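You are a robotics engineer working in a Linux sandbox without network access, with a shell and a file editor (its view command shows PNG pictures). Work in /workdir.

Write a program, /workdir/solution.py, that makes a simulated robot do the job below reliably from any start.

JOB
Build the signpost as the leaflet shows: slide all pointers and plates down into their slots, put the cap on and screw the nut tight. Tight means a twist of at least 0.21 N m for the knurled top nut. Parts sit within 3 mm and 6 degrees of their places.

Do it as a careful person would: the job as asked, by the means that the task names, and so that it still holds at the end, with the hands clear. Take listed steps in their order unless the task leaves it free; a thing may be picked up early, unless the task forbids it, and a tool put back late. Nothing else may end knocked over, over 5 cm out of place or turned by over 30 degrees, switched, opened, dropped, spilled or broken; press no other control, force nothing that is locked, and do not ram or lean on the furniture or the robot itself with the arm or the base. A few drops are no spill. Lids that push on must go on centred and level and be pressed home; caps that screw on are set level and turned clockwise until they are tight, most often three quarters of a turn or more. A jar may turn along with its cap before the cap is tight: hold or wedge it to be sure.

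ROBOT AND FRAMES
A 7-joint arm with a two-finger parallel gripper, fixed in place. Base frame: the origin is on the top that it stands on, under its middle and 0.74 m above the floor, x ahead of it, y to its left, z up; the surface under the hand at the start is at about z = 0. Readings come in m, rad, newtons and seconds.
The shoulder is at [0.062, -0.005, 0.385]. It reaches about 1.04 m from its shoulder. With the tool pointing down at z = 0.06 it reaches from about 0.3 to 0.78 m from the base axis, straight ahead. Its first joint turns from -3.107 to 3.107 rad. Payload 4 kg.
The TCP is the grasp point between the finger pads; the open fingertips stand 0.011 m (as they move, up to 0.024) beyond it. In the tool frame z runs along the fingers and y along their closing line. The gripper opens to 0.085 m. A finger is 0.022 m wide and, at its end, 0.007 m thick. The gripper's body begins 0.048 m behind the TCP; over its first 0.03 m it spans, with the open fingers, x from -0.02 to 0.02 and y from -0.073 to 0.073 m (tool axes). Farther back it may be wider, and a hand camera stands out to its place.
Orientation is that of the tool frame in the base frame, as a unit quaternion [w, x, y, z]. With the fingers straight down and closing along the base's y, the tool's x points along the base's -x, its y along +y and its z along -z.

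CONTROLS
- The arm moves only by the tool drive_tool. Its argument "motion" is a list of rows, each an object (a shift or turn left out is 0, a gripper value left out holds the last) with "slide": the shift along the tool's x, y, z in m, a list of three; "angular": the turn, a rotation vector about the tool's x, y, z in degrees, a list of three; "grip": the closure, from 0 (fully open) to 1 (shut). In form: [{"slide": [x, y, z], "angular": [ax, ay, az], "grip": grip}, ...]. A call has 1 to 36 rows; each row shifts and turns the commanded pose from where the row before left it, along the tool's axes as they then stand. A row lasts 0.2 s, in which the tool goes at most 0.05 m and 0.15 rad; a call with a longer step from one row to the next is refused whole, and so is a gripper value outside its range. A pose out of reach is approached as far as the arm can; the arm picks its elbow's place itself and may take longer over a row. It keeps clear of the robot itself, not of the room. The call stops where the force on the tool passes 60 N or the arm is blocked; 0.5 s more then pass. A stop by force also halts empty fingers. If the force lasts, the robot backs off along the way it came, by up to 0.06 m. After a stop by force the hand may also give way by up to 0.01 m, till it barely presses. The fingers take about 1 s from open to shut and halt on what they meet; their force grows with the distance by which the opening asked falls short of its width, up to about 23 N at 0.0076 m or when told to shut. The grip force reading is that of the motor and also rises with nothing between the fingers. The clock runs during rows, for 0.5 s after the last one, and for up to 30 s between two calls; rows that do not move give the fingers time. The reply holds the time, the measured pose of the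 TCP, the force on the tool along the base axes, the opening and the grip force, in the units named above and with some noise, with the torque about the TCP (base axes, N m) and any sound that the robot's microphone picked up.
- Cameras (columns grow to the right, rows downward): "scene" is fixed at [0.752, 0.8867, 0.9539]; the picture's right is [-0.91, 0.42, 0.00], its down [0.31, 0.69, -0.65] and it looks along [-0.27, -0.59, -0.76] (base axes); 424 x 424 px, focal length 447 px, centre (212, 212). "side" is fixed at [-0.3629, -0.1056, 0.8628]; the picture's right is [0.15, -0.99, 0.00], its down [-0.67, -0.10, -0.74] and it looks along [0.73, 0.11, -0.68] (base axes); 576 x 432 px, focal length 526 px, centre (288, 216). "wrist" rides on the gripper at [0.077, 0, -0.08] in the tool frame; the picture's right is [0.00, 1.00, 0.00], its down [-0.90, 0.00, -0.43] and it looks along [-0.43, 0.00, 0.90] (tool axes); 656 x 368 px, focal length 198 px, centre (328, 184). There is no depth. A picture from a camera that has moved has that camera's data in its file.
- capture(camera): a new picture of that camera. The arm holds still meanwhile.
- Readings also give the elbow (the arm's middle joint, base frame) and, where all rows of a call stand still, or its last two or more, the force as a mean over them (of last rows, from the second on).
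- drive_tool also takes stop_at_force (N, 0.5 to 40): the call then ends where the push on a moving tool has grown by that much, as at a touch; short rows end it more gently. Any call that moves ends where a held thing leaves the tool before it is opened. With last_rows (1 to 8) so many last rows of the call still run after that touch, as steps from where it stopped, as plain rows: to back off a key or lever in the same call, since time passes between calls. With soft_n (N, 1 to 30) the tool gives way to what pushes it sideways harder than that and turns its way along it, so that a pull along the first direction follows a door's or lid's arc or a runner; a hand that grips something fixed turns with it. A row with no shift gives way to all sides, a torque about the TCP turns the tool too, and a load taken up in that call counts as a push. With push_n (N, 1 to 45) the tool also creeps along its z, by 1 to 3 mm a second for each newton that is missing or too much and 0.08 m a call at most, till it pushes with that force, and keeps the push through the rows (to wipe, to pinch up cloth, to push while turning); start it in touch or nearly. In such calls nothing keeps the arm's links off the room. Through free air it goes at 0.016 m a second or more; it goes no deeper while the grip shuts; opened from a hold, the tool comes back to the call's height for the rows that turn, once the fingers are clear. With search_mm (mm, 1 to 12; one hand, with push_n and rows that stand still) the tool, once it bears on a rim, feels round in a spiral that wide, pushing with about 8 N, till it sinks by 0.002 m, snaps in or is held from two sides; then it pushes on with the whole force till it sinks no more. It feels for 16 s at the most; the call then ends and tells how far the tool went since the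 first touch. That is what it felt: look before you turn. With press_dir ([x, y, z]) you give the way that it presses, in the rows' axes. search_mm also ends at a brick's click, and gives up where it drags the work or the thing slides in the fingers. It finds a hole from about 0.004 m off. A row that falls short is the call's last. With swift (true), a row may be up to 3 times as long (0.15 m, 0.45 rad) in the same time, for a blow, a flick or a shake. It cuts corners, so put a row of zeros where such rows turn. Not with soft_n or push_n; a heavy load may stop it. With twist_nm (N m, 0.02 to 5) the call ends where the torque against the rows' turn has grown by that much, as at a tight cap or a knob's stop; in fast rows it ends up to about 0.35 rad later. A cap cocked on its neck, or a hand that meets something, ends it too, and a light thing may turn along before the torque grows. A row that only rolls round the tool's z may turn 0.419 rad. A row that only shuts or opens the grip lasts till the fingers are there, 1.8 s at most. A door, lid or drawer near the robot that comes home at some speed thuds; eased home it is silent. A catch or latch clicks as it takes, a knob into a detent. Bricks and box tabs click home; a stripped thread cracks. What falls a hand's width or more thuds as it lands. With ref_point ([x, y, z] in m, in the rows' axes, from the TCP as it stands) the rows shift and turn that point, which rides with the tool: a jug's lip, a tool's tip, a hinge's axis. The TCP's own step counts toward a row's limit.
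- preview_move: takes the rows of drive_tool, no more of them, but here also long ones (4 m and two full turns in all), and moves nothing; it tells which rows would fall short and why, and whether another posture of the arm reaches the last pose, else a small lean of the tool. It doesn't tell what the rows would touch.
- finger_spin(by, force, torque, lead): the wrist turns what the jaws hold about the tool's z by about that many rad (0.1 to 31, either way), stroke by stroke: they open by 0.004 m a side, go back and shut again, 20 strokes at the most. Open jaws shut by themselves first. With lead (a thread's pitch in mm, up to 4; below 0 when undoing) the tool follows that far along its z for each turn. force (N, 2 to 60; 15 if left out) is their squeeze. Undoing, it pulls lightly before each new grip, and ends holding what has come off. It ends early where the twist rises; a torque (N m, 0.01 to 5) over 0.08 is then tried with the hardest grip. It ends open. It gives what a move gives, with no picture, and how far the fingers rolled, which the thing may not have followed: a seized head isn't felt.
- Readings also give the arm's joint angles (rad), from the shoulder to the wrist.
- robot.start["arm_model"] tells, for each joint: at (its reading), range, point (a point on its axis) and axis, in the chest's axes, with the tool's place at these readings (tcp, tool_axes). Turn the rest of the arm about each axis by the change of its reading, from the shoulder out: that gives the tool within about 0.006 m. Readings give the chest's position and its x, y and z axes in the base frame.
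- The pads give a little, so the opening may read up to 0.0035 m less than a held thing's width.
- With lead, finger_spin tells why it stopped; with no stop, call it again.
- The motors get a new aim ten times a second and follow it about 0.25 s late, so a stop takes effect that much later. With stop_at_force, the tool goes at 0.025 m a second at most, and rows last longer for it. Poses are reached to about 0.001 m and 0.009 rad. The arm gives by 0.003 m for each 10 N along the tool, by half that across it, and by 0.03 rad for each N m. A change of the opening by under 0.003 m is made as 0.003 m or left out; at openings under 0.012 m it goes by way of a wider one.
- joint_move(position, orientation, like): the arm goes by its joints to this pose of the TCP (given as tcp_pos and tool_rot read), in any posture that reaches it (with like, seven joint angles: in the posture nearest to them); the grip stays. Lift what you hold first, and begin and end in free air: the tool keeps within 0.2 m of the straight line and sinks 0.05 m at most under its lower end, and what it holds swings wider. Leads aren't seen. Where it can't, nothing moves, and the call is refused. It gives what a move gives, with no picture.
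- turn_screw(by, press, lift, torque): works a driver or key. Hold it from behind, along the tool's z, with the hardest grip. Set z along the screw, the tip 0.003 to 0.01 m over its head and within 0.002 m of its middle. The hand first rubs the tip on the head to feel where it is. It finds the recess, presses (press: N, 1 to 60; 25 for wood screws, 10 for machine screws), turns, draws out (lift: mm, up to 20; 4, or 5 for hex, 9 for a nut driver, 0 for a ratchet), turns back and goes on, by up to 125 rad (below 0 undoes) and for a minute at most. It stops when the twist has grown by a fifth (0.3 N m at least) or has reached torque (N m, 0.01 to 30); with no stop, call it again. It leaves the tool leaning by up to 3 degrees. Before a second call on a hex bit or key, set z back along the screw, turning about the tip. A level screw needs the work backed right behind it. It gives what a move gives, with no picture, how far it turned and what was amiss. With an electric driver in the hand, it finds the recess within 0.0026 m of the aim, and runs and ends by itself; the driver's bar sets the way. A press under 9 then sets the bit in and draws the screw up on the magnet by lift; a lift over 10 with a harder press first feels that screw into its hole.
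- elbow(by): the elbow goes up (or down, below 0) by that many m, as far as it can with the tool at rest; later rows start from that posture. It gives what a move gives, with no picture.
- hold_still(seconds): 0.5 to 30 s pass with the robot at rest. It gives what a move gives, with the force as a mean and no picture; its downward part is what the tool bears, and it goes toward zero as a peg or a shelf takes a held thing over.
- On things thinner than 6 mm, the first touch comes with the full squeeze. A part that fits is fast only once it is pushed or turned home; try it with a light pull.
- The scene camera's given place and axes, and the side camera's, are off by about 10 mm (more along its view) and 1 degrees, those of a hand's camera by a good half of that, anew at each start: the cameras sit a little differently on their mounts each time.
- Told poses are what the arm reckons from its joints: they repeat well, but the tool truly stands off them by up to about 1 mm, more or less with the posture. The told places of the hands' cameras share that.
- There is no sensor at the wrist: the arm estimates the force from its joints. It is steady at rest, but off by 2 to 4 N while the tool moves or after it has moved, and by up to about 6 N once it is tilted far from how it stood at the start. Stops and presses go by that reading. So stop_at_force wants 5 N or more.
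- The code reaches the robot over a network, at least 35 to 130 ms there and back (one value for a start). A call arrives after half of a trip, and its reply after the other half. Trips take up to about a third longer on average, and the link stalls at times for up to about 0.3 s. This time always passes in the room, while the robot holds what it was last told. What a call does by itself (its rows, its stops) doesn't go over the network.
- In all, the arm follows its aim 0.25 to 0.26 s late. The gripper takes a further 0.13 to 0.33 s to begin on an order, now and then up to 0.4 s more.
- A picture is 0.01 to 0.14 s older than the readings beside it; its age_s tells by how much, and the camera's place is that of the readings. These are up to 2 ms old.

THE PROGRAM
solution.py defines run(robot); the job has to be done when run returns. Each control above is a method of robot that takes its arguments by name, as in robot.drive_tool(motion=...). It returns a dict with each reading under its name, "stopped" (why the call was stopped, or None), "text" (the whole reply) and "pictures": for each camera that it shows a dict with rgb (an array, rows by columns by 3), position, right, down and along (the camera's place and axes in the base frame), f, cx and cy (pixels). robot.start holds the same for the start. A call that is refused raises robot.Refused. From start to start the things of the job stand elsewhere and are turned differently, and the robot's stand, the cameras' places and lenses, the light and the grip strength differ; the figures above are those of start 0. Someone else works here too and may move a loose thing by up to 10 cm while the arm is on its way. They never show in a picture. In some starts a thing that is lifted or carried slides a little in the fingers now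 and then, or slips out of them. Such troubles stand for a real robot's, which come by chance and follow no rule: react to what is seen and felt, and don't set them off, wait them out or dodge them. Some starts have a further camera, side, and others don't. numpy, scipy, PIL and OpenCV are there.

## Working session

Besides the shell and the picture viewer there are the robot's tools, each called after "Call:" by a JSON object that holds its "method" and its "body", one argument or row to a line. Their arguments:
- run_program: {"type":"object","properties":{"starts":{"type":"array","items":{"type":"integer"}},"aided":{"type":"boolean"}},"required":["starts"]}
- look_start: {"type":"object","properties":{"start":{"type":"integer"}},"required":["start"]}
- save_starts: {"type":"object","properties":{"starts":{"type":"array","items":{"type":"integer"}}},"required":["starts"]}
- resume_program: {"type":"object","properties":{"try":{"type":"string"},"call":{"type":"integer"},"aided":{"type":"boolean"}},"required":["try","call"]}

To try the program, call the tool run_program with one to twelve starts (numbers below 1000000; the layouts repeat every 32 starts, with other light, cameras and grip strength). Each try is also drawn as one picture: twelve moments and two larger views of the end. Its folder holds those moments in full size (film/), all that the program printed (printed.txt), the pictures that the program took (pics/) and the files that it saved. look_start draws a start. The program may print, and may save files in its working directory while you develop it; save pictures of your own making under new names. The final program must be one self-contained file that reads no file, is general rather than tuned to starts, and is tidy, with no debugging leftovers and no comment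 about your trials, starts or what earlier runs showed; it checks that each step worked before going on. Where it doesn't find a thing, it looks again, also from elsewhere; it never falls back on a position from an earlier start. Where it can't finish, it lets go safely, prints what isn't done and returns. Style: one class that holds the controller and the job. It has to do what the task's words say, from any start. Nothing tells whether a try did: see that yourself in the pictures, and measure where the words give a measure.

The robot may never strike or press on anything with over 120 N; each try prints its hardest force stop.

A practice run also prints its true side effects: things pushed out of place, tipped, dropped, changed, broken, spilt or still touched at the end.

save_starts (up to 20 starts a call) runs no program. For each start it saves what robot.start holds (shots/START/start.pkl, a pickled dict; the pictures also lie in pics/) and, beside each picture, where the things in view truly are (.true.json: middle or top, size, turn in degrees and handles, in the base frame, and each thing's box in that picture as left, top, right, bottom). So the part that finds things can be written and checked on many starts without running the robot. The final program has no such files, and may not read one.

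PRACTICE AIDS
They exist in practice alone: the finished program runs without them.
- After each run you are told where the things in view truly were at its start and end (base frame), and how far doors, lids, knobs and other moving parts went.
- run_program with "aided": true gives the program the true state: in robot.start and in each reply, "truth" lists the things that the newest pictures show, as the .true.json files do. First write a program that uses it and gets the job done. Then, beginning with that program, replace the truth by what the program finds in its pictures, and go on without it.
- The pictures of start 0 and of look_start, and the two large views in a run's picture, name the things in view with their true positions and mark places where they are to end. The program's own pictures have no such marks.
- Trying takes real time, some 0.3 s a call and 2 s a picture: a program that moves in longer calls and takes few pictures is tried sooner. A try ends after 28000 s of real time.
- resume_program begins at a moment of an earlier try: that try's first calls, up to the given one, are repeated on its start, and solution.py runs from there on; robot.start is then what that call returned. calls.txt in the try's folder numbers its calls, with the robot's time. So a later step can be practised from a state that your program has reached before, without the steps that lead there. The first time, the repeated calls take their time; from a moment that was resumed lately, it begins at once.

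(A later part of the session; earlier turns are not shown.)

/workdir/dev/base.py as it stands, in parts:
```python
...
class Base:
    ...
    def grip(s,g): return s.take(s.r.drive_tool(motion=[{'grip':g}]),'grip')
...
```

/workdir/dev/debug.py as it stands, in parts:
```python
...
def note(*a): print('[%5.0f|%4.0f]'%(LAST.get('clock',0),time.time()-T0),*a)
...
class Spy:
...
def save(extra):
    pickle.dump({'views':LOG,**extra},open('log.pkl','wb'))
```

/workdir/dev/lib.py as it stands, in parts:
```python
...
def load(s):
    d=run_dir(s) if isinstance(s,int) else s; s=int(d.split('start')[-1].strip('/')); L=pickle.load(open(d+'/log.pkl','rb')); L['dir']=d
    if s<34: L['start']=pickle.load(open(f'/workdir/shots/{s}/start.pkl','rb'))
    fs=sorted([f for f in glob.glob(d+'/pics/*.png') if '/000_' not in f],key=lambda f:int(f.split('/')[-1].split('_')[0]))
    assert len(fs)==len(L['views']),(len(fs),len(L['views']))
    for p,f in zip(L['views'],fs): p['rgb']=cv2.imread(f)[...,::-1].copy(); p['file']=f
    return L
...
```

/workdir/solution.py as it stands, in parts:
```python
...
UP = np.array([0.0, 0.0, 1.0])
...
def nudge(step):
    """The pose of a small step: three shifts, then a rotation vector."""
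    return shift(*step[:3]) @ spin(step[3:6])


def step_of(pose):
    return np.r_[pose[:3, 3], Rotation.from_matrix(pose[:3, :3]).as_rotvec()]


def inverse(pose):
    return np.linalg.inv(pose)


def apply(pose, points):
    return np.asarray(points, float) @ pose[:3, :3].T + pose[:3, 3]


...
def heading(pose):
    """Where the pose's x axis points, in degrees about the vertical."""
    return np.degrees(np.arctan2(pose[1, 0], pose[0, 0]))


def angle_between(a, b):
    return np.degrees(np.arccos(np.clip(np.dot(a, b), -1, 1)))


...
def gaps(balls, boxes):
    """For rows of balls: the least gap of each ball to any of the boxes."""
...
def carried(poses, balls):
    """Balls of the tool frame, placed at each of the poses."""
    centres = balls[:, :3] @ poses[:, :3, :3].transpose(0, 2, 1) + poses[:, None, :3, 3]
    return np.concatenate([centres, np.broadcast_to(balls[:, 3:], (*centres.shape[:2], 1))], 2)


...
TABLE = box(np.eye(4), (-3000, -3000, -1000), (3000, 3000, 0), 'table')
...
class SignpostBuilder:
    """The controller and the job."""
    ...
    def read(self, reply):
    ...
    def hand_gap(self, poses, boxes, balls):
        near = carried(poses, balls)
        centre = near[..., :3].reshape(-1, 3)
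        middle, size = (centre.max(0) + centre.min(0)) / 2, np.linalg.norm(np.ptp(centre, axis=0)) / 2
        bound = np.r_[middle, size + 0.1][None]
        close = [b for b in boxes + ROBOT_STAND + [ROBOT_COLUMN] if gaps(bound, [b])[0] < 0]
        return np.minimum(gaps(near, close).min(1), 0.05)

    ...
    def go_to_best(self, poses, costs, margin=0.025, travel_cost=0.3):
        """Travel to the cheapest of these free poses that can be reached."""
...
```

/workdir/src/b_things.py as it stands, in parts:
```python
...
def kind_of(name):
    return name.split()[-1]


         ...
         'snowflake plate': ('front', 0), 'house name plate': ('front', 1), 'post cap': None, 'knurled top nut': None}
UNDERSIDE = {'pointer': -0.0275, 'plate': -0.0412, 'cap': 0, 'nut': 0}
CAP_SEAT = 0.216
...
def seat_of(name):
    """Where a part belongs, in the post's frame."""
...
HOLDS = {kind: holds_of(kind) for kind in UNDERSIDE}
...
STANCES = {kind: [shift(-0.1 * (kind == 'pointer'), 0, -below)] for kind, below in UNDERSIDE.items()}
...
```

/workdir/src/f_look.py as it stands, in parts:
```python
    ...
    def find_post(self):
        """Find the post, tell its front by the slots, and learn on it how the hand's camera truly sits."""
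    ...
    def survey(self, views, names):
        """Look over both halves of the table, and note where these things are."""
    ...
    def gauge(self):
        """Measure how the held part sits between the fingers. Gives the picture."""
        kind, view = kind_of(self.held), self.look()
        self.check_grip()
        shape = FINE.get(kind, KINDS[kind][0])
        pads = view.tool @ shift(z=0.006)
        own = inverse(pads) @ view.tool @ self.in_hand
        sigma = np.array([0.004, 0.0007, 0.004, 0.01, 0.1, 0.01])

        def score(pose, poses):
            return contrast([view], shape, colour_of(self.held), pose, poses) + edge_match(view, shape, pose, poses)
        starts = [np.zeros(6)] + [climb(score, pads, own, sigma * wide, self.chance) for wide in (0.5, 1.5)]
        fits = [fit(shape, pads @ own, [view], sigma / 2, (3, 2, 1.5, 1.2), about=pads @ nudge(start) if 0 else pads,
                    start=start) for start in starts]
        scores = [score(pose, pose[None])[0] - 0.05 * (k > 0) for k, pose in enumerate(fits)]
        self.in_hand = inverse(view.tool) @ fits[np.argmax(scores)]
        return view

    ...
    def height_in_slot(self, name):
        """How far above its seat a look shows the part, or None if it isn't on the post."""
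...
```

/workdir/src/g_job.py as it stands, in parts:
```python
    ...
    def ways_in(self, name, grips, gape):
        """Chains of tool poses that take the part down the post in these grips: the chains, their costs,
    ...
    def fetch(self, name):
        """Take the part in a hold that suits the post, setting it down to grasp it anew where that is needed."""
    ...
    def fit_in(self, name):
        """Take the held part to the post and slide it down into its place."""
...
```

```bash
cd /workdir && cat src/g_job.py dev/debug.py dev/lib.py dev/mkres.py dev/plan1.py dev/ev1.py
```

```text
    # ------------------------------------------------------------ planning

    def pick_costs(self, name, pose, boxes):
        """For each hold on the part at this pose: the tool's poses before, at and after the grasp, and a cost."""
        kind = kind_of(name)
        holds = HOLDS[kind]
        at = pose @ holds.tipped @ holds.grip
        tips = np.array([(x, y, 1) for x in (-0.011, 0.011) for y in (-0.5, 0.5)])
        tips = tips * np.c_[np.ones(len(at)), holds.width + 0.01, fingertip(holds.width)][:, None]
        lift = np.maximum(0, 0.0005 - at[:, 2, 3] - (tips @ at[:, 2, :3, None])[..., 0].min(1))
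        at[:, 2, 3] += lift
        costs = np.where(lift <= holds.spare + 0.001, holds.cost + 80 * lift, np.inf)
        if pose[2, 2] < 0.95 or apply(pose, [[0, 0, 0], [0.18, 0, 0]])[:, 2].min() > 0.036:
            costs[holds.tipped[:, 2, 2] < 1] = np.inf
        itself = [box(pose, *bounds) for bounds in BULK[kind]]
        others = [b for b in boxes if b is not TABLE]
        for gape in np.unique(holds.gape):
            rows = np.flatnonzero((holds.gape == gape) & np.isfinite(costs))
            if len(rows):
                balls, shut = hand_balls(gape), hand_balls(holds.width[rows[0]])
                gap = np.min([self.hand_gap(at[rows] @ shift(z=-back), others, balls) for back in (0, 0.025, BACK)]
                             + [self.hand_gap(shift(z=up) @ at[rows], others, shut) for up in (0, LIFT)]
                             + [gaps(carried(at[rows], balls[PAD_BALLS:]), [TABLE] + itself) + 0.001,
                                gaps(carried(at[rows], balls[:PAD_BALLS]), [TABLE] + itself) + 0.006], 0)
                costs[rows] += np.where(gap > 0.002, 3 * np.maximum(0, 1 - gap / 0.012) ** 2, np.inf)
        return np.stack([at @ shift(z=-BACK), at, shift(z=LIFT) @ at], 1), costs

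    def sight_cost(self, kind, grip):
        """How badly the hand's camera sees, in this grip, the T that has to go into the slot."""
        if kind in ('cap', 'nut'):
            return 0
        camera = grip @ self.mount
        ends = apply(inverse(camera), [(0.004 + 0.005 * (kind == 'plate'), 0, UNDERSIDE[kind] * s) for s in (1, -1)])
        angles = np.degrees(np.arctan2(ends[:, 1], ends[:, 2]))
        if angles.min() < -38 or angles.max() > (6 if kind == 'pointer' else 28):
            return np.inf
        return (abs(camera[0, 3]) / camera[2, 3] + max(0, 3 - np.ptp(angles)) / 2
                + (max(0, grip[0, 3] - 0.04) / 0.03) ** 1.5)

    def ways_in(self, name, grips, gape):
        """Chains of tool poses that take the part down the post in these grips: the chains, their costs,
        the grip and the seat of each, and how far above that seat the hand lets go."""
        kind, rise = kind_of(name), rise_of(name)
        turns = {'cap': range(0, 360, 90), 'nut': range(0, 360, 30)}.get(kind, [0])
        shorts = [s for s in (0, 0.012, 0.025, 0.05, 0.075, 0.1, 0.125) if s == 0 or s < rise - 0.04]
        ways = list(product(range(len(grips)), [seat_of(name) @ turn('z', t) for t in turns], shorts))
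        chains = np.array([[shift(z=h) @ self.post @ seat @ grips[k] for h in (rise + HOVER, rise, short, short)]
                           for k, seat, short in ways])
        chains[:, 3] = chains[:, 3] @ shift(z=-BACK)
        boxes, balls = self.obstacles([name]), hand_balls(gape)
        gap = np.min([self.hand_gap(chains[:, k], boxes, balls[PAD_BALLS:]) for k in range(4)]
                     + [self.hand_gap(chains[:, 2], boxes, balls[:PAD_BALLS]) + 0.003], 0)
        sight = [self.sight_cost(kind, grip) for grip in grips]
        costs = np.array([sight[k] + 15 * short + 0.3 * (short > 0) for k, _, short in ways])
        return chains, np.where(gap > 0.004, costs + np.maximum(0, 1 - gap / 0.012), np.inf), ways

    def working_costs(self, name):
        """For each hold: what it costs to fit the part to the post in it."""
        holds = HOLDS[kind_of(name)]
        rows = np.flatnonzero(holds.fits)
        chains, costs, ways = self.ways_in(name, holds.grip[rows], holds.gape[rows[0]])
        costs, owners = self.reach_costs(chains, costs), np.array([way[0] for way in ways])
        boxes, balls = self.obstacles([name]), hand_balls(holds.gape[rows[0]])
        best = np.full(len(holds.fits), np.inf)
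        for k, row in enumerate(rows):
            choice = self.choose(chains, np.where(owners == k, costs, np.inf), boxes, balls, 0)
            if choice:
                best[row] = costs[choice[0]]
        return best

    def stance_costs(self, name):
        """For each hold: what it costs to set the part down from it."""
        kind = kind_of(name)
        holds = HOLDS[kind]
        costs = []
        for k, stance in enumerate(STANCES[kind]):
            gap = np.zeros(len(holds.gape))
            for gape in np.unique(holds.gape):
                rows = holds.gape == gape
                gap[rows] = gaps(carried(stance @ holds.grip[rows], hand_balls(gape)), [TABLE])
            slant = np.arccos(-(stance @ holds.grip)[:, 2, 2].clip(-1, 1))
            costs.append(np.where((gap > 0.001) & (slant < 1.65), 2 * k + 0.3 * slant, np.inf))
        return np.min(costs, 0)

    def with_sign(self, names):
        """The things as they will stand once these parts are on the post."""
        return {**self.things, **{name: self.post @ seat_of(name) for name in names}}

    def in_the_way(self, name):
        """A loose part that this one would land on or shut in, or None."""
        after = self.with_sign([name])
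        fall = [box(shift(z=up) @ after[name], *bounds) for up in (0, 0.05) for bounds in BULK[kind_of(name)]]
        for other in STEPS:
            if other != name and other not in self.done and other in self.things:
                gap = gaps(carried(self.things[other][None], BALLS[kind_of(other)]), fall)[0]
                if gap < 0.012 or (gap < FAR and self.can_pick(other, self.things) > self.can_pick(other, after)):
                    return other
        return None

    def can_pick(self, name, things):
        boxes = self.obstacles([name], things)
        chains, costs = self.pick_costs(name, self.things[name], boxes)
        costs += self.stance_costs(name)
        return self.choose(chains, np.where(costs < 4, costs, np.inf), boxes, hand_balls(0.05), 0) is not None

    def parking_costs(self, name, working):
        """Ways to set the held part down where it can be taken up well: chains of tool poses, costs and its poses."""
        kind, grip = kind_of(name), inverse(self.in_hand)
        holds = HOLDS[kind]
        earlier = list(STEPS)[:list(STEPS).index(name)]
        now, later = self.obstacles(), self.obstacles(things=self.with_sign(earlier))
        others = [b for b in now + later if b is not TABLE]
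        spots = apply(self.post, np.insert(grid_of((BENCH[0] - 0.12, 0.05), (BENCH[1] - 0.12, 0.05)), 2, 0, axis=1))
        spots = spots[np.abs(np.linalg.norm(spots, axis=1) - 0.52) < 0.24]
        balls = hand_balls(holds.gape[self.hold])
        stance = next(s for s in STANCES[kind] + STANCES[kind][:1]
                      if gaps(carried((s @ grip)[None], balls), [TABLE])[0] > -0.002 and (s @ grip)[2, 2] < 0.15 or 0)
        poses = np.array([shift(*spot) @ turn('z', t) @ stance for spot in spots for t in range(0, 360, 30)])
        room = self.hand_gap(poses, others, BALLS[kind])
        poses, room = poses[room > 0.025], room[room > 0.025]
        at = poses @ grip
        chains = np.stack([shift(z=LIFT) @ at, at, at @ shift(z=-BACK)], 1)
        gap = np.min([self.hand_gap(chains[:, k], [b for b in now if b is not TABLE], balls) for k in range(3)], 0)
        costs = np.where(gap > 0.012, 2 * (1 - room / FAR) + np.linalg.norm(at[:, :3, 3] - self.tool[:3, 3], axis=1), np.inf)
        again = np.full(len(poses), 8.0)
        for row in np.argsort(working + holds.cost)[:min(12, np.isfinite(working).sum())]:
            at, opened = poses @ holds.grip[row], hand_balls(holds.gape[row])
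            if gaps(carried(at[:1], opened[PAD_BALLS:]), [TABLE])[0] > 0.004:
                clear = self.hand_gap(at, others, opened) > 0.015
                again = np.minimum(again, self.reach_costs(np.stack([at @ shift(z=-BACK), at], 1),
                                                           np.where(clear, working[row] + costs * 0, np.inf)))
        return chains, costs + again, poses

    # ------------------------------------------------------------ handling

    def check_grip(self):
        """Make sure that the part is still between the fingers."""
        name, width = self.held, HOLDS[kind_of(self.held)].width[self.hold]
        if not 0.5 * width < self.opening < width + 0.004 or self.opening < width - 0.006:
            self.held = None
            raise Setback(f'the {name} is not in the hand')

    def pick(self, name, views, extra):
        """Grasp and lift the part, in the best hold by its own cost and the extra one."""
        kind = kind_of(name)
        holds, shape = HOLDS[kind], KINDS[kind][0]
        chains, costs = self.pick_costs(name, self.things[name], self.obstacles([name]))
        choice = self.choose(chains, costs + extra, self.obstacles(), hand_balls(0.05))
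        if choice is None:
            raise Setback(f'no hold on the {name} is in reach')
        self.set_fingers(holds.gape[choice[0]])
        hold = self.go_to_best(chains, np.where(holds.gape == holds.gape[choice[0]], costs + extra, np.inf))
        last = self.table_only([self.look()], name)
        pose = polish(self.table_only(views, name) + last, name, self.things[name])[1]
        if best_views(last, shape, pose, 1) and likeness(last, shape, colour_of(name), pose) < 0.15:
            raise Setback(f'the {name} has been moved')
        self.things[name] = pose
        before, at, lifted = self.pick_costs(name, pose, self.obstacles([name]))[0][hold]
        self.move(before)
        stopped = self.drive([at], step=0.005, stop_at_force=8)
        if stopped and np.linalg.norm(self.tool[:3, 3] - at[:3, 3]) > 0.003:
            self.drive([before])
            raise Setback(f'the hand met something on its way to the {name}')
        self.set_fingers(0)
        self.held, self.hold = name, hold
        self.in_hand = inverse(self.tool) @ pose @ holds.tipped[hold]
        self.in_hand = self.squared(self.in_hand, inverse(holds.grip[hold]))
        try:
            self.check_grip()
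        except Setback:
            self.set_fingers(holds.gape[hold])
            self.drive([before])
            raise
        self.move(lifted, step=0.008, stop_at_force=15)
        self.gauge()

    @staticmethod
    def squared(in_hand, nominal):
        """The pose in the hand once the pads have centred the part and turned it parallel to themselves."""
        step = step_of(in_hand @ inverse(nominal))
        return nudge(step * [1, 0, 1, 0, 1, 0]) @ nominal

    def let_go(self, pose):
        """Open the hand on a part that now rests at this pose, and draw back from it."""
        name = self.held
        self.set_fingers(HOLDS[kind_of(name)].gape[self.hold])
        self.things[name], self.held = pose, None
        self.move(self.aim @ shift(z=-BACK), step=0.01)

    def park(self, working):
        """Set the held part down on a free spot of the table."""
        name = self.held
        chains, costs, poses = self.parking_costs(name, working)
        pose = poses[self.go_to_best(chains, costs, 0.3)]
        self.gauge()
        at = pose @ inverse(self.in_hand)
        self.move(shift(z=0.02) @ at)
        self.move(shift(z=0.005) @ at, step=0.004, stop_at_force=8)
        self.drive([shift(z=-0.0025) @ at], step=0.001, stop_at_force=5)
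        self.check_grip()
        self.let_go(pose)

    def fetch(self, name):
        """Take the part in a hold that suits the post, setting it down to grasp it anew where that is needed."""
        for _ in range(4):
            working = self.working_costs(name)
            if self.held is None:
                views = self.locate(name)
                self.pick(name, views, np.minimum(working, REGRASP + self.stance_costs(name)))
            if working[self.hold] < REGRASP + 3:
                return
            self.park(working)
        raise Setback(f'no good hold on the {name}')

    def clear_away(self, name):
        """Move a part to a spot where it will not be in the way."""
        views = self.locate(name)
        self.pick(name, views, self.stance_costs(name))
        self.park(self.working_costs(name))

    def feel_in(self, seat, depth):
        """Lower the held part by small steps, steered by eye and pressing only lightly, until it has gone in by
        that depth. Gives the post as last seen, or None if the part stays on the rim."""
        kind, post = kind_of(self.held), self.post
        mouth = shift(z=rise_of(self.held)) @ seat
        foot = shift(z=UNDERSIDE[kind])
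        press = np.clip(0.085e-3 / max(abs(inverse(self.in_hand)[0, 3]), 0.01), 0.0012, 0.0017)
        lowest, stuck = np.inf, 0
        while stuck < 7:
            view = self.look()
            self.check_grip()
            post = self.sight_post(view, post)
            goal = post @ mouth @ foot
            error = step_of(inverse(goal) @ view.tool @ self.in_hand @ foot)
            if error[2] < -depth:
                return post
            stuck = 0 if error[2] < lowest - 0.0004 else stuck + 1
            lowest = min(lowest, error[2])
            change = -error * (1 if error[2] > 0.008 else 0.5)
            change[2] = view.tool[2, 3] - self.aim[2, 3] - max(press, 0.7 * (error[2] - 0.002))
            aim = goal @ nudge(change) @ inverse(goal) @ self.aim
            ring = [shift(*0.0002 * (stuck + 1) * np.array([np.cos(a), np.sin(a)])) @ aim
                    for a in np.arange(8) * np.pi / 3] if stuck > 1 else []
            self.move(*ring, aim, step=0.005)
        return None

    def fit_in(self, name):
        """Take the held part to the post and slide it down into its place."""
        kind = kind_of(name)
        chains, costs, ways = self.ways_in(name, [inverse(self.in_hand)], HOLDS[kind].gape[self.hold])
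        _, seat, short = ways[self.go_to_best(chains, costs)]
        depth = {'cap': rise_of(name) - 0.004, 'nut': 0.002}.get(kind, 0.004)
        for _ in range(4):
            self.gauge()
            self.move(shift(z=rise_of(name) + HOVER) @ self.post @ seat @ inverse(self.in_hand))
            post = self.feel_in(seat, depth)
            if post is not None:
                break
            self.move(shift(z=HOVER) @ self.aim, step=0.01)
        else:
            raise Setback(f'the {name} would not go in')
        left = (self.aim @ self.in_hand)[2, 3] - seat[2, 3] - short
        self.drive([shift(z=0.001 - left) @ self.aim], step=0.005, stop_at_force=7)
        self.let_go(self.post @ seat)

    def build(self, name):
        """One part of the leaflet's steps."""
        while self.held is None and (other := self.in_the_way(name)):
            self.clear_away(other)
        self.fetch(name)
        self.fit_in(name)
        height = self.height_in_slot(name)
        if height is None or height > 0.002:
            raise Setback(f'the {name} is not in its place: {height}')
        self.done.append(name)


# ======== dev only
import pickle, time
LOG=[]
T0=time.time()
def note(*a): print('[%5.0f|%4.0f]'%(LAST.get('clock',0),time.time()-T0),*a)
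LAST={}
class Spy:
    def __init__(s,r): s.r=r; s.start=r.start; s.Refused=r.Refused; s.n=0; s.truth={t['name']:t for t in r.start.get('truth',[])}
    def __getattr__(s,name):
        def call(**k):
            try: rep=getattr(s.r,name)(**k)
            except s.r.Refused as e:
                note('REFUSED',name,e); raise
            s.n+=1
            if 'clock' in rep: LAST.update(rep)
            for t in rep.get('truth',[]): s.truth[t['name']]=t
            if name=='capture':
                p=dict(list(rep['pictures'].values())[0]); p['cam']=k['camera']; p['n']=s.n; p['truth']=rep.get('truth'); p['reply']={a:b for a,b in LAST.items() if a not in('pictures','truth','text')}
                p['rgb']=None; LOG.append(p)
            if rep.get('stopped'): note('call',s.n,name,'STOPPED',rep['stopped'])
            return rep
        return call
def save(extra):
    pickle.dump({'views':LOG,**extra},open('log.pkl','wb'))
import sys,glob,pickle,json,time,types
sys.path.insert(0,'/workdir')
exec(''.join(open(f).read() for f in sorted(glob.glob('/workdir/src/*.py'))))
from tools import mosaic
def truth_pose(t):
    k=kind_of(t['name']); p=shift(*t['centre'])@turn('z',t['yaw'])
    return p@{'pointer':shift(-.1025),'plate':shift(-.0055),'cap':shift(z=-.008),'nut':shift(z=-.0125)}.get(k,np.eye(4))
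def run_dir(s):
    return sorted(glob.glob(f'/workdir/runs/00[6-9]_start{s}'))[0]
def load(s):
    d=run_dir(s) if isinstance(s,int) else s; s=int(d.split('start')[-1].strip('/')); L=pickle.load(open(d+'/log.pkl','rb')); L['dir']=d
    if s<34: L['start']=pickle.load(open(f'/workdir/shots/{s}/start.pkl','rb'))
    fs=sorted([f for f in glob.glob(d+'/pics/*.png') if '/000_' not in f],key=lambda f:int(f.split('/')[-1].split('_')[0]))
    assert len(fs)==len(L['views']),(len(fs),len(L['views']))
    for p,f in zip(L['views'],fs): p['rgb']=cv2.imread(f)[...,::-1].copy(); p['file']=f
    return L
def wrist_view(L,p):
    v=make_view(p); v.opening=p['reply'].get('width',.085); v.tool=v.told@inverse(L['mount']); v.pose=v.told@L['lens']
    paint(v.clear,v,[apply(v.tool,q) for q in finger_outlines(v.opening)],0); v.clear=cv2.erode(v.clear,np.ones((5,5)))
    v.n=p['n']
    return v
class Fake:
    def __init__(s,start): s.start=start
def overlay(v,items,box_=None,scale=6):
    im=np.clip(v.rgb[...,::-1],0,255).astype(np.uint8)
    x0,y0,x1,y1=box_ or (0,0,im.shape[1],im.shape[0])
    im=cv2.resize(im[y0:y1,x0:x1],None,fx=scale,fy=scale,interpolation=cv2.INTER_CUBIC)
    for it in items:
        shape,pose=it[:2]; col=it[2] if len(it)>2 else (0,255,0)
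        _,px,_=seen_edges(v,shape,pose,it[3] if len(it)>3 else ())
        for p in px: cv2.circle(im,(int(((p[0]-x0+.5)*scale-.5)*16),int(((p[1]-y0+.5)*scale-.5)*16)),16 if scale>1.5 else 8,col,-1,cv2.LINE_AA,4)
    return im
def mm(step): return np.round(np.array(step)*[1e3,1e3,1e3,57.3,57.3,57.3],2)
np.set_printoptions(suppress=True,linewidth=200)
import sys,pickle,base64,glob
import numpy as np
def build(script,state):
    src=''.join(open(f).read() for f in sorted(glob.glob('/workdir/src/*.py')))+open('/workdir/dev/debug.py').read()
    src+='\nimport base64\nSTATE=pickle.loads(base64.b64decode(%r))\n'%base64.b64encode(pickle.dumps(state))
    open('/workdir/solution.py','w').write(src+open(script).read())
exec(open('/workdir/dev/lib.py').read())
def world(s):
    L=load(s)
    if L['post'] is None: return None,None
    b=SignpostBuilder(Fake(L['start'])); P=b.post=L['post']; b.mount=L['mount']
    b.room=[TABLE,box(P,(-2000,430,0),(2000,1000,2000))]+[box(P,*bd) for bd in BULK['post']]
    for n,t in L['truth'].items():
        if n in STEPS:
            Q=truth_pose(t)
            if t['tilt']>45: Q=Q@turn('x',90); Q[2,3]=max(Q[2,3],.005)
            b.things[n]=Q
    b.things['leaflet']=truth_pose(L['truth']['leaflet'])@shift(z=-.1325)
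    b.things['plate stand']=truth_pose(L['truth']['plate stand'])@shift(z=-.013)
    R={tuple(np.round(t['centre'],1)):t for p in L['views'] for t in p['truth'] or [] if t['name']=='pointer stand'}
    for n,t in zip(('first rack','second rack'),R.values()): b.things[n]=truth_pose(t)@shift(z=-.014)
    return L,b
def hs(kind,h):
    H=HOLDS[kind]; g=H.grip[h]; z=-g[:3,2]
    return '(x%.0f l%.0f%s%s%s)'%(g[0,3]*1000,np.degrees(np.arctan2(z[0],np.hypot(z[1],z[2]))),'' if H.fits[h] else '*',' edge' if kind=='pointer' and H.width[h]>.01 else '',' tip' if H.tipped[h,2,2]<1 else '')
def sim_pick(b,n,extra):
    ch,c=b.pick_costs(n,b.things[n],b.obstacles([n])); k=b.choose(ch,c+extra,b.obstacles(),hand_balls(.05))
    if k is None: raise Setback('NOHOLD '+n)
    b.held,b.hold,b.in_hand=n,k[0],inverse(HOLDS[kind_of(n)].grip[k[0]]); b.angles=k[1]; b.tool=ch[k[0],2]; b.opening=HOLDS[kind_of(n)].width[k[0]]
    return hs(kind_of(n),k[0])
def sim_park(b,w):
    ch,c,ps=b.parking_costs(b.held,w); k=b.choose(ch,c,b.obstacles(),b.own_balls(),.3)
    if k is None: raise Setback('NOPARK '+b.held)
    b.things[b.held]=ps[k[0]]; b.held=None; b.angles=k[1]
    return 'park%.0f'%c[k[0]]
if __name__=='__main__':
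  for s in eval(sys.argv[1]):
    L,b=world(s)
    if b is None: continue
    out=[]; t0=time.time()
    for n in STEPS:
        o=n[:3]+':'
        try:
            for _ in range(5):
                x=b.in_the_way(n)
                if not x: break
                o+='[clear '+x[:5]+sim_pick(b,x,b.stance_costs(x))+sim_park(b,b.working_costs(x))+']'
            for _ in range(4):
                w=b.working_costs(n)
                o+=sim_pick(b,n,np.minimum(w,REGRASP+b.stance_costs(n)))
                if w[b.hold]<REGRASP+3: break
                o+=sim_park(b,w)
            else: raise Setback('NOGOOD')
            ch,c,ways=b.ways_in(n,[inverse(b.in_hand)],HOLDS[kind_of(n)].gape[b.hold]); k=b.choose(ch,c,b.obstacles(),b.own_balls())
            if k is None: raise Setback('NOWAYIN')
            o+='%.0f'%(ways[k[0]][2]*1000)
        except (Setback,StopIteration) as e: o+=' !!'+repr(e)
        b.held=None; b.things[n]=b.post@seat_of(n); b.done.append(n); out.append(o)
    print(s,'%.0fs'%(time.time()-t0),' '.join(out),flush=True)
exec(open('/workdir/dev/lib.py').read())
ROBOT=solid(block(-105,120,-145,225,60,103),block(-85,-15,145,215,0,900),block(5,115,-55,55,0,440),lathe([(110,0),(110,60)]))
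LIM=10
NAMES=['leaflet','green pointer','red pointer','pink pointer','blue pointer','yellow pointer','snowflake plate','house name plate','plate stand','brown pointer','post cap','knurled top nut','first rack','second rack']
def middle(n,P): return apply(P,{'pointer':[.1025,0,0],'plate':[.0055,0,0],'cap':[0,0,.008],'nut':[0,0,.0125],'rack':[0,0,.014],'stand':[0,0,.013],'leaflet':[0,0,.1325]}[kind_of(n)])
def judge(n,P,L):
    if P is None: return 'NONE',True
    if 'rack' in n: ts=[t for p in L['views'] for t in p['truth'] or [] if t['name']=='pointer stand']
    else: ts=[L['truth'][n]]
    t=min(ts,key=lambda t:np.linalg.norm(middle(n,P)-t['centre']))
    d=(middle(n,P)-t['centre'])*1000; per={'cap':90,'nut':1e-9,'rack':180,'stand':180}.get(kind_of(n),360)
    dy=(heading(P)-t['yaw']+per/2)%per-per/2; tilt=angle_between(P[:3,2],UP)
    dt=min(abs(tilt-t['tilt']),abs(180-tilt-t['tilt']))
    return f"d={d.round(0)} yaw={dy:.0f} tilt={tilt:.0f}/{t['tilt']}", np.linalg.norm(d)>LIM or abs(dy)>5 or dt>6
if __name__=='__main__':
  for s in eval(sys.argv[1]):
    L=load(s)
    if L['post'] is None: continue
    t0=time.time()
    V=[wrist_view(L,p) for p in L['views'][2:12] if p['cam']=='wrist']
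    V=without(without(V,ROBOT,np.eye(4)),POST,L['post']); rng=np.random.default_rng(0); out=[]; found={}; sc=[]
    for n in NAMES:
        hints=[found['snowflake plate']@shift(.0055,d*{'house name plate':.09,'plate stand':.045}[n],0)@turn('z',90) for d in(1,-1)] if n in('house name plate','plate stand') else []
        for h in hints: h[2,3]=0
        score,P=find(V,n,L['post'],rng,hints); found[n]=P
        txt,bad=judge(n,P,L); sc.append('%.2f'%score)
        if bad and 'rack' not in n and 0:
            t=L['truth'][n]; Q=truth_pose(t)@(shift(z=-.1325) if n=='leaflet' else shift(z=-.013) if n=='plate stand' else turn('x',90) if t['tilt']>45 else np.eye(4)); sh=KINDS[kind_of(n)][0]
            near=best_views(V,sh,Q,5); Q2=fit(sh,Q,near[:3],np.array([.003,.003,.003,.05,.05,.05]),(4,3,2,1.5))
            txt+=' | truth %.2f fit %.2f %s'%(likeness(near,sh,colour_of(n),Q),likeness(near,sh,colour_of(n),Q2),mm(step_of(inverse(Q)@Q2)).round(0))
        if bad: out.append(f'{n} {score:.2f} {txt}')
        if P is not None: V=without(V,KINDS[kind_of(n)][0],P)
        if n=='leaflet': V=without(V,BENCH_TOP,L['post'],True)
    print(s,'%.0fs'%(time.time()-t0),' '.join(sc),*['\n     '+o for o in out],flush=True)
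```

View /workdir/start0/pics/000_scene.png

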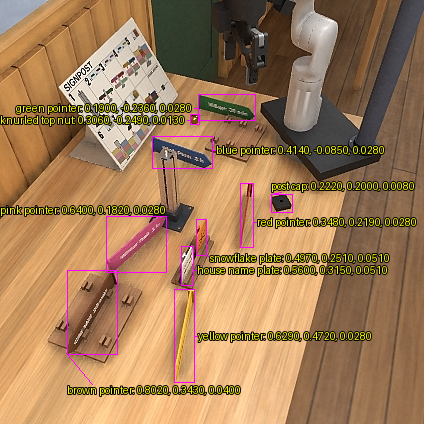

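```bash
cd /workdir && ls runs | tail -20; ls runs/013_start0 runs/013_start0/pics | head -40; cat dev/e4.py dev/e6.py; cat shots/0/pics/*scene.true.json | head -c 3500
```

```text
008_start15
008_start16
008_start17
008_start18
008_start19
008_start20
008_start21
008_start22
008_start24
008_start25
008_start26
009_start27
009_start28
009_start29
009_start30
009_start31
010_start0
011_start0
012_start0
013_start0
runs/013_start0:
calls.txt
film
film.png
log.pkl
pics
printed.txt
solution.py

runs/013_start0/pics:
037_wrist.json
037_wrist.png
039_wrist.json
039_wrist.png
041_wrist.json
041_wrist.png
043_wrist.json
043_wrist.png
046_wrist.json
046_wrist.png
048_wrist.json
048_wrist.png
050_wrist.json
050_wrist.png
052_wrist.json
052_wrist.png
054_wrist.json
054_wrist.png
057_wrist.json
057_wrist.png
059_wrist.json
059_wrist.png
062_wrist.json
062_wrist.png
def truth_pose(t):
    k=kind_of(t['name']); p=shift(*t['centre'])@turn('z',t['yaw'])
    return p@{'pointer':shift(-.1025),'plate':shift(-.0055),'cap':shift(z=-.008),'nut':shift(z=-.0125)}[k]
def show(b,tag):
    r=b.reply
    note(b.robot.n,tag,'tcp(post)',(apply(inverse(b.post),b.tool[:3,3])*1000).round(2),'err',np.round(step_of(inverse(b.post)@b.tool@inverse(b.aim)@b.post)[3:]*57.3,2),np.round(b.post[:3,:3].T@(b.tool[:3,3]-b.aim[:3,3])*1000,2),'F',(b.post[:3,:3].T@b.force).round(1),'T',(b.post[:3,:3].T@np.array(r['ft_torque'])).round(2),'w',r['width'],r['gripper_force'])
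def run(robot):
    spy=Spy(robot); b=SignpostBuilder(spy)
    try:
        b.find_post()
        note('post',b.post[:2,3].round(4),round(heading(b.post),2),'lens',np.round(step_of(b.lens)*[1e3,1e3,1e3,57.3,57.3,57.3],2))
        b.room.append(box(b.post,(-2000,400,0),(2000,900,2000)))
        b.room.append(box(b.post,(90,200,0),(600,400,270)))
        spy.capture(camera='scene')
        for n,t in spy.truth.items():
            if kind_of(n) in BULK: b.things[n]=truth_pose(t)
        name='red pointer'
        g=shift(.045,0,.019)@turn('y',180+35)
        at=b.things[name]@g
        b.set_fingers(.028)
        ch=np.array([[at@shift(z=-.06),at]])
        c=b.choose(ch,[0],b.obstacles(),b.own_balls())
        b.travel(ch[0,0],c[1]); b.look(); show(b,'pre')
        b.move(at,step=.015); show(b,'at'); b.look()
        b.set_fingers(0); show(b,'shut'); b.look()
        b.held=name; b.in_hand=inverse(g)
        b.move(shift(z=.08)@at,step=.015); show(b,'up'); b.look()
        seat=b.post@shift(SLOT_AT,0,POST_TOP+.0275)@g
        ch=np.array([[shift(z=.035)@seat,seat,shift(z=-.16)@seat]])
        c=b.choose(ch,[0],b.obstacles(),b.own_balls())
        b.travel(ch[0,0],c[1]); b.look(); show(b,'hover')
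        spy.capture(camera='scene')
        b.move(shift(z=.004)@seat,step=.01); b.look(); show(b,'low')
    finally:
        save({'post':b.post,'lens':b.lens,'mount':b.mount,'truth':spy.truth}); note('end')
def show(b,tag):
    r=b.reply
    note(b.robot.n,tag,'tcp',(apply(inverse(b.post),b.tool[:3,3])*1000).round(2),'err',np.round(step_of(inverse(b.post)@b.tool@inverse(b.aim)@b.post)[3:]*57.3,2),np.round(b.post[:3,:3].T@(b.tool[:3,3]-b.aim[:3,3])*1000,2),'F',(b.post[:3,:3].T@b.force).round(1),'w',r['width'])
def mm(step): return np.round(np.array(step)*[1e3,1e3,1e3,57.3,57.3,57.3],2)
np.set_printoptions(suppress=True,linewidth=200)
TEE=solid(block(0, 4, -7, 7, -27.5, 27.5),block(4,60,-2,2,-27.5,27.5),spacing=.001,most=10)
def run(robot):
    robot.start={**STATE['start'],**robot.start}
    spy=Spy(robot); b=SignpostBuilder(spy)
    b.post,b.lens,b.mount=STATE['post'],STATE['lens'],STATE['mount']
    g=shift(.045,0,.019)@turn('y',215); b.in_hand=inverse(g)@nudge([-.00105,-.00075,0,.007,.003,0])
    def sight(refit=False):
        v=b.look(); P=v.tool@b.in_hand
        if refit:
            P=fit(TEE,P,[v],np.array([.003,.0001,.003,.001,.05,.001]),(3,2,1.5,1.2,1.2),about=v.tool@shift(z=.006)@g.T*[1,1,1,0]+shift(*v.tool[:3,3])*[0,0,0,1] if 0 else P@shift(.045,0,.015))
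            print('   slipped',mm(step_of(inverse(v.tool@b.in_hand@shift(.045,0,.015))@P@shift(.045,0,.015))))
        f=lambda vw,sh,ps,sp:sharp_edges(vw,sh,ps,sp,[(POINTER,P)])
        Q=fit(POST,b.post,[v],np.array([.002,.002,0,0,0,0]),(2,1.5,1.2,1.2),pair=f)
        e=step_of(inverse(Q@shift(SLOT_AT,0,POST_TOP))@P@shift(z=-.0275))
        print('   T vs mouth',mm(e),'post',mm(step_of(inverse(b.post)@Q))[:2])
        return e,Q,v
    try:
        e,Q,v=sight()
        goal=Q@shift(SLOT_AT+.0015,.0015,POST_TOP+.0275+.002)@inverse(b.in_hand)
        b.move(goal,step=.01); show(b,'servo'); sight()
        for k in range(7):
            b.drive([shift(z=-.001)@b.aim],step=.01,rest=2); show(b,'down'); sight(True)
        b.move(shift(z=.007)@b.aim,step=.01); show(b,'up'); sight(True)
        s=b.drive([shift(z=-.01)@b.aim],step=.001,stop_at_force=5); show(b,'touch'); sight(True)
        down=(b.aim[:3,:3].T@-UP).tolist()
        r=b.read(spy.drive_tool(motion=[{}]*3,push_n=5,search_mm=4,press_dir=down)); print(r['text']); show(b,'search'); sight(True)
    finally:
        save({'post':b.post,'lens':b.lens,'mount':b.mount,'truth':spy.truth}); note('end')
{"time_s": 0.0, "things": [{"name": "yellow pointer", "centre": [0.629, 0.472, 0.028], "size": [0.205, 0.014, 0.055], "yaw": 58.0, "tilt": 0, "foot_top_z": [0.0, 0.055], "box": [174, 289, 194, 382]}, {"name": "pink pointer", "centre": [0.64, 0.182, 0.028], "size": [0.205, 0.014, 0.055], "yaw": -153.0, "tilt": 0, "foot_top_z": [0.0, 0.055], "box": [106, 216, 166, 272]}, {"name": "brown pointer", "centre": [0.802, 0.343, 0.04], "size": [0.205, 0.014, 0.055], "yaw": 46.0, "tilt": 0, "foot_top_z": [0.012, 0.067], "box": [67, 270, 117, 354]}, {"name": "blue pointer", "centre": [0.414, -0.085, 0.028], "size": [0.205, 0.014, 0.055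], "yaw": 130.0, "tilt": 0, "foot_top_z": [0.0, 0.055], "box": [152, 136, 212, 168]}, {"name": "red pointer", "centre": [0.348, 0.219, 0.028], "size": [0.205, 0.014, 0.055], "yaw": 56.0, "tilt": 0, "foot_top_z": [0.0, 0.055], "box": [240, 183, 253, 247]}, {"name": "green pointer", "centre": [0.19, -0.236, 0.028], "size": [0.205, 0.014, 0.055], "yaw": 133.0, "tilt": 0, "foot_top_z": [0.0, 0.055], "box": [198, 94, 255, 120]}, {"name": "snowflake plate", "centre": [0.497, 0.251, 0.051], "size": [0.011, 0.064, 0.082], "yaw": 135.0, "tilt": 0, "foot_top_z": [0.01, 0.093], "box": [196, 219, 206, 255]}, {"name": "house name plate", "centre": [0.56, 0.315, 0.051], "size": [0.011, 0.064, 0.082], "yaw": 135.0, "tilt": 0, "foot_top_z": [0.01, 0.093], "box": [181, 246, 193, 285]}, {"name": "post cap", "centre": [0.222, 0.2, 0.008], "size": [0.045, 0.045, 0.016], "yaw": -7.0, "tilt": 0, "foot_top_z": [0.0, 0.016], "box": [271, 194, 292, 212]}, {"name": "knurled top nut", "centre": [0.306, -0.249, 0.013], "size": [0.03, 0.03, 0.025], "yaw": -120.0, "tilt": 0, "foot_top_z": [0.0, 0.025], "box": [190, 114, 199, 124]}]}
```

```bash
cd /workdir && python - <<'E'
import re
p='src/f_look.py'; s=open(p).read()
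s=s.replace("about=pads @ nudge(start) if 0 else pads,\n                    start=start) for start in starts]","about=pads, start=start)\n                for start in starts]")
open(p,'w').write(s)
p='src/g_job.py'; s=open(p).read()
s=s.replace("""        stance = next(s for s in STANCES[kind] + STANCES[kind][:1]
                      if gaps(carried((s @ grip)[None], balls), [TABLE])[0] > -0.002 and (s @ grip)[2, 2] < 0.15 or 0)
""","""        stance = next((s for s in STANCES[kind] if gaps(carried((s @ grip)[None], balls), [TABLE])[0] > -0.002
                       and (s @ grip)[2, 2] < 0.15), STANCES[kind][0])
""")
s=s.replace("""                clear = self.hand_gap(at, others, opened) > 0.015
""","""                clear = (self.hand_gap(at, others, opened) > 0.015) & np.isfinite(costs)
""").replace("np.where(clear, working[row] + costs * 0, np.inf)","np.where(clear, working[row], np.inf)")
open(p,'w').write(s)
p='src/b_things.py'; s=open(p).read()
s=s.replace("UNDERSIDE = {","""SURVEY_ORDER = ['leaflet', 'green pointer', 'red pointer', 'pink pointer', 'blue pointer', 'yellow pointer',
                'snowflake plate', 'house name plate', 'plate stand', 'brown pointer', 'post cap', 'knurled top nut',
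                'first rack', 'second rack']
UNDERSIDE = {""",1)
open(p,'w').write(s)
E
cat > dev/trace.py <<'E'
import traceback
np.set_printoptions(suppress=True,linewidth=200)
def mm(step): return np.round(np.array(step)*[1e3,1e3,1e3,57.3,57.3,57.3],1)
def middle_of(n,P): return apply(P,{'pointer':[.1025,0,0],'plate':[.0055,0,0],'cap':[0,0,.008],'nut':[0,0,.0125],'rack':[0,0,.014],'stand':[0,0,.013],'leaflet':[0,0,.1325]}[kind_of(n)])
def versus(b,n,P):
    t=b.robot.truth.get(n)
    if P is None: return 'None'
    if t is None: return str((middle_of(n,P)*1000).round())
    per={'cap':90,'nut':1e-9,'stand':180}.get(kind_of(n),360)
    return 'd%s yaw%.0f tilt%.0f/%s'%(((middle_of(n,P)-t['centre'])*1000).round().astype(int),(heading(P)-t['yaw']+per/2)%per-per/2,angle_between(P[:3,2],UP),t['tilt'])
def hs(kind,h):
    H=HOLDS[kind]; g=H.grip[h]; z=-g[:3,2]
    return '(x%.0f z%.0f l%.0f%s%s%s)'%(g[0,3]*1000,g[2,3]*1000,np.degrees(np.arctan2(z[0],np.hypot(z[1],z[2]))),'' if H.fits[h] else '*',' edge' if kind=='pointer' and H.width[h]>.01 else '',' tip' if H.tipped[h,2,2]<1 else '')
def wrap(name,after):
    f=getattr(SignpostBuilder,name)
    def g(b,*a,**k):
        r=f(b,*a,**k)
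        try: after(b,r,*a,**k)
        except Exception: traceback.print_exc()
        return r
    setattr(SignpostBuilder,name,g)
def snap(b):
    return {k:(dict(v) if isinstance(v,dict) else list(v) if isinstance(v,list) else v) for k,v in vars(b).items() if k in('post','lens','mount','things','done','held','in_hand','hold','room','aim')}
SNAPS={}
wrap('find_post',lambda b,r:note(b.robot.n,'post',b.post[:2,3].round(4),round(heading(b.post),1),'lens',mm(step_of(b.lens))))
wrap('survey',lambda b,r,v,names:note(b.robot.n,'survey',*['| '+n[:5]+' '+versus(b,n,b.things.get(n)) for n in names]))
wrap('locate',lambda b,r,n:note(b.robot.n,'locate',n,versus(b,n,b.things.get(n))))
wrap('gauge',lambda b,r:note(b.robot.n,' gauge',hs(kind_of(b.held),b.hold),'w',b.opening,mm(step_of(b.in_hand@HOLDS[kind_of(b.held)].grip[b.hold])),versus(b,b.held,r.tool@b.in_hand)))
wrap('let_go',lambda b,r,P:note(b.robot.n,' let go'))
wrap('height_in_slot',lambda b,r,n:note(b.robot.n,'height',n,r,versus(b,n,b.post@seat_of(n))))
wrap('feel_in',lambda b,r,*a:note(b.robot.n,' feel_in',r is not None))
_read=SignpostBuilder.read
def read_(b,reply):
    SNAPS[getattr(b.robot,'n',0)]=snap(b); return _read(b,reply)
SignpostBuilder.read=read_
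def finish(b):
    save({'post':b.post,'lens':b.lens,'mount':b.mount,'truth':b.robot.truth,'snaps':SNAPS,'start':{k:v for k,v in b.robot.start.items() if k not in('pictures','truth')}}); note('end')
E
cat > dev/e7.py <<'E'
def run(robot):
    spy=Spy(robot); b=SignpostBuilder(spy)
    try:
        b.survey(b.find_post(),SURVEY_ORDER)
        b.fetch('post cap'); b.fit_in('post cap')
        b.height_in_slot('post cap')
        b.done.append('post cap')
        b.fetch('knurled top nut')
        name=b.held
        chains, costs, ways = b.ways_in(name, [inverse(b.in_hand)], HOLDS['nut'].gape[b.hold])
        _, seat, short = ways[b.go_to_best(chains, costs)]
        b.gauge()
    except Exception: traceback.print_exc()
    finally: finish(b)
E
cat > mk.sh <<'E'
#!/bin/sh
cd /workdir; cat src/*.py dev/debug.py dev/trace.py "$@" > solution.py; python -m py_compile solution.py
E
chmod +x mk.sh; ./mk.sh dev/e7.py
```

```text
(no output)
```

Call:
{"method": "run_program", "body": {
  "starts": [0],
  "aided": true
}}

```text
start 0: the program ran to its end; ended at 223 s after 261 calls; force stops 0; side effects: sign cap is still touched; picture: runs/014_start0/film.png
truly, at the start (base frame, m): yellow pointer middle [0.629, 0.472, 0.028], turned 58.0 degrees; pink pointer middle [0.64, 0.182, 0.028], turned -153.0 degrees; brown pointer middle [0.802, 0.343, 0.04], turned 46.0 degrees; blue pointer middle [0.414, -0.085, 0.028], turned 130.0 degrees; red pointer middle [0.348, 0.219, 0.028], turned 56.0 degrees; green pointer middle [0.19, -0.236, 0.028], turned 133.0 degrees; snowflake plate middle [0.497, 0.251, 0.051], turned 135.0 degrees; house name plate middle [0.56, 0.315, 0.051], turned 135.0 degrees; post cap middle [0.222, 0.2, 0.008], turned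 -7.0 degrees; knurled top nut middle [0.306, -0.249, 0.013], turned -120.0 degrees
truly, at the end (base frame, m): yellow pointer middle [0.629, 0.472, 0.028], turned 58.0 degrees; pink pointer middle [0.64, 0.182, 0.028], turned -153.0 degrees; brown pointer middle [0.802, 0.343, 0.04], turned 46.0 degrees; blue pointer middle [0.414, -0.085, 0.028], turned 130.0 degrees; red pointer middle [0.348, 0.219, 0.028], turned 56.0 degrees; green pointer middle [0.19, -0.236, 0.028], turned 133.0 degrees; snowflake plate middle [0.497, 0.251, 0.051], turned 135.0 degrees; house name plate middle [0.56, 0.315, 0.051], turned 135.0 degrees; post cap middle [0.525, 0.115, 0.261], turned -135.0 degrees; knurled top nut middle [0.306, -0.249, 0.013], turned -120.0 degrees; plate stand middle [0.529, 0.283, 0.013], turned -135.0 degrees; pointer stand middle [0.794, 0.334, 0.014], turned -134.0 degrees
[   26|  34] 12 post [0.5228 0.1125] -134.9 lens [-2.1  2.6 -4.5 -0.7 -0.5 -0.2]
[   35|  62] 17 survey | leafl [ 522. -329.  133.] | green d[ 0 -1  0] yaw1 tilt1/0 | red p d[-1 -1  0] yaw1 tilt1/0 | pink  d[-2 -2 14] yaw1 tilt2/0 | blue  d[ 0 -2  0] yaw1 tilt1/0 | yello d[-1  0 -1] yaw0 tilt0/0 | snowf d[-1  0 -3] yaw-0 tilt1/0 | house d[-1  0  1] yaw1 tilt1/0 | plate d[-1  0  0] yaw0 tilt0/0 | brown d[-265  -60  -15] yaw7 tilt4/0 | post  d[ 0 -2  0] yaw-0 tilt0/0 | knurl d[ 0 -2  1] yaw-0 tilt0/0 | first [792. 333.  14.] | secon [ 216. -108.   14.]
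[   68|  86] 23 locate post cap d[ 0 -2 -1] yaw-0 tilt0/0
[   80|  97] 32  gauge (x0 z27 l0) w 0.0451 [ 1.1 -0.  -0.7  0.   0.4 -0. ] d[ 0 -2 -1] yaw-0 tilt0/0
[   88| 109] 36  gauge (x0 z27 l0) w 0.0451 [ 1.3 -0.  -1.  -0.   0.4  0. ] d[-1 -1  0] yaw-0 tilt0/0
[  121| 162] 91  feel_in False
[  122| 164] 93  gauge (x0 z27 l0) w 0.0451 [ 1.4  0.  -1.1  0.   0.5  0. ] d[-1 -2  0] yaw0 tilt0/0
[  154| 219] 146  feel_in False
[  155| 221] 148  gauge (x0 z27 l0) w 0.0451 [ 1.5  0.  -1.3  0.   0.5  0. ] d[-1 -2 -1] yaw0 tilt0/0
[  188| 284] 203  feel_in False
[  189| 286] 205  gauge (x0 z27 l0) w 0.0451 [ 1.4  0.  -1.3 -0.   0.5  0. ] d[-1 -1  0] yaw0 tilt0/0
[  221| 344] 260  feel_in False
Traceback (most recent call last):
  File "solution.py", line 1626, in run
    b.fetch('post cap'); b.fit_in('post cap')
                         ~~~~~~~~^^^^^^^^^^^^
  File "solution.py", line 1544, in fit_in
    raise Setback(f'the {name} would not go in')
RuntimeError: the post cap would not go in
[  223| 346] end
```

```bash
cd /workdir && sed -n 30,60p runs/014_start0/calls.txt | cut -c1-200; ls runs/014_start0/pics | head -50 | tr '\n' ' '; cat tools.py; python - <<'E'
exec(open('/workdir/dev/lib.py').read())
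L=load('runs/014_start0')
for p in L['views']:
    if 32<=p['n']<=60:
        t=[t for t in p['truth'] if t['name']=='post cap']
        r=p['reply']
        print(p['n'],r['tcp_pos'],r['force'],r['width'],t[0]['centre'] if t else None, p['file'][-14:])
E
```

```text
30 78.2 s drive_tool
31 80.5 s drive_tool
32 80.6 s capture
33 83.4 s joint_move
34 86.1 s joint_move
35 87.8 s joint_move
36 87.8 s capture
37 88.6 s drive_tool
38 88.7 s capture
39 90.0 s drive_tool
40 90.1 s capture
41 91.0 s drive_tool
42 91.1 s capture
43 91.8 s drive_tool
44 91.8 s capture
45 92.6 s drive_tool
46 92.7 s capture
47 93.6 s drive_tool
48 93.6 s capture
49 94.4 s drive_tool
50 94.4 s capture
51 95.2 s drive_tool
52 95.2 s capture
53 96.0 s drive_tool
54 96.0 s capture
55 96.8 s drive_tool
56 96.8 s capture
57 97.6 s drive_tool
58 97.6 s capture
59 98.4 s drive_tool
60 98.4 s capture
000_scene.json 000_scene.png 000_side.json 000_side.png 000_wrist.json 000_wrist.png 001_scene.json 001_scene.png 002_wrist.json 002_wrist.png 004_wrist.json 004_wrist.png 007_wrist.json 007_wrist.png 010_wrist.json 010_wrist.png 013_wrist.json 013_wrist.png 015_wrist.json 015_wrist.png 018_wrist.json 018_wrist.png 022_wrist.json 022_wrist.png 026_wrist.json 026_wrist.png 030_wrist.json 030_wrist.png 035_wrist.json 035_wrist.png 041_wrist.json 041_wrist.png 046_wrist.json 046_wrist.png 049_wrist.json 049_wrist.png 051_wrist.json 051_wrist.png 053_wrist.json 053_wrist.png 055_wrist.json 055_wrist.png 057_wrist.json 057_wrist.png 059_wrist.json 059_wrist.png 062_wrist.json 062_wrist.png 064_wrist.json 064_wrist.png import cv2, numpy as np, json, pickle, glob
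def mosaic(ims, cols, scale=1):
    ims=[cv2.resize(i,None,fx=scale,fy=scale,interpolation=cv2.INTER_CUBIC) for i in ims]
    h=max(i.shape[0] for i in ims); w=max(i.shape[1] for i in ims)
    rows=(len(ims)+cols-1)//cols
    out=np.zeros((rows*h,cols*w,3),np.uint8)
    for k,i in enumerate(ims):
        out[(k//cols)*h:(k//cols)*h+i.shape[0],(k%cols)*w:(k%cols)*w+i.shape[1]]=i
    return out
32 [0.2221, 0.2004, 0.0708] [-0.2, 1.0, -0.3] 0.0451 [0.222, 0.2, 0.053] /041_wrist.png
36 [0.5233, 0.1124, 0.2957] [0.0, -0.2, 0.5] 0.0451 [0.523, 0.112, 0.278] /046_wrist.png
38 [0.5236, 0.1126, 0.2966] [-0.1, -0.1, 0.5] 0.0451 [0.523, 0.112, 0.279] /049_wrist.png
40 [0.5234, 0.1144, 0.2764] [0.8, -0.5, 0.1] 0.0451 [0.523, 0.114, 0.259] /051_wrist.png
42 [0.5247, 0.114, 0.2707] [1.0, 0.2, 0.3] 0.0451 [0.524, 0.114, 0.253] /053_wrist.png
44 [0.5249, 0.114, 0.269] [0.6, 0.6, 0.9] 0.0451 [0.524, 0.114, 0.252] /055_wrist.png
46 [0.5247, 0.114, 0.2678] [0.6, 0.4, 1.2] 0.0451 [0.524, 0.114, 0.25] /057_wrist.png
48 [0.524, 0.1145, 0.2663] [1.5, 0.5, 1.5] 0.0451 [0.524, 0.114, 0.249] /059_wrist.png
50 [0.5248, 0.1143, 0.2647] [0.3, -0.2, 0.6] 0.0451 [0.524, 0.114, 0.247] /062_wrist.png
52 [0.5246, 0.1143, 0.264] [0.3, -0.4, -0.2] 0.0451 [0.524, 0.114, 0.246] /064_wrist.png
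54 [0.5244, 0.1144, 0.2627] [0.5, 0.2, -0.1] 0.0451 [0.524, 0.114, 0.245] /066_wrist.png
56 [0.5243, 0.114, 0.2609] [1.6, 0.3, 0.6] 0.0451 [0.523, 0.114, 0.243] /068_wrist.png
58 [0.5238, 0.1144, 0.2594] [1.5, -0.4, -1.0] 0.0451 [0.523, 0.114, 0.242] /070_wrist.png
60 [0.5239, 0.1144, 0.2583] [0.9, -0.5, -0.2] 0.0451 [0.524, 0.114, 0.241] /072_wrist.png
```

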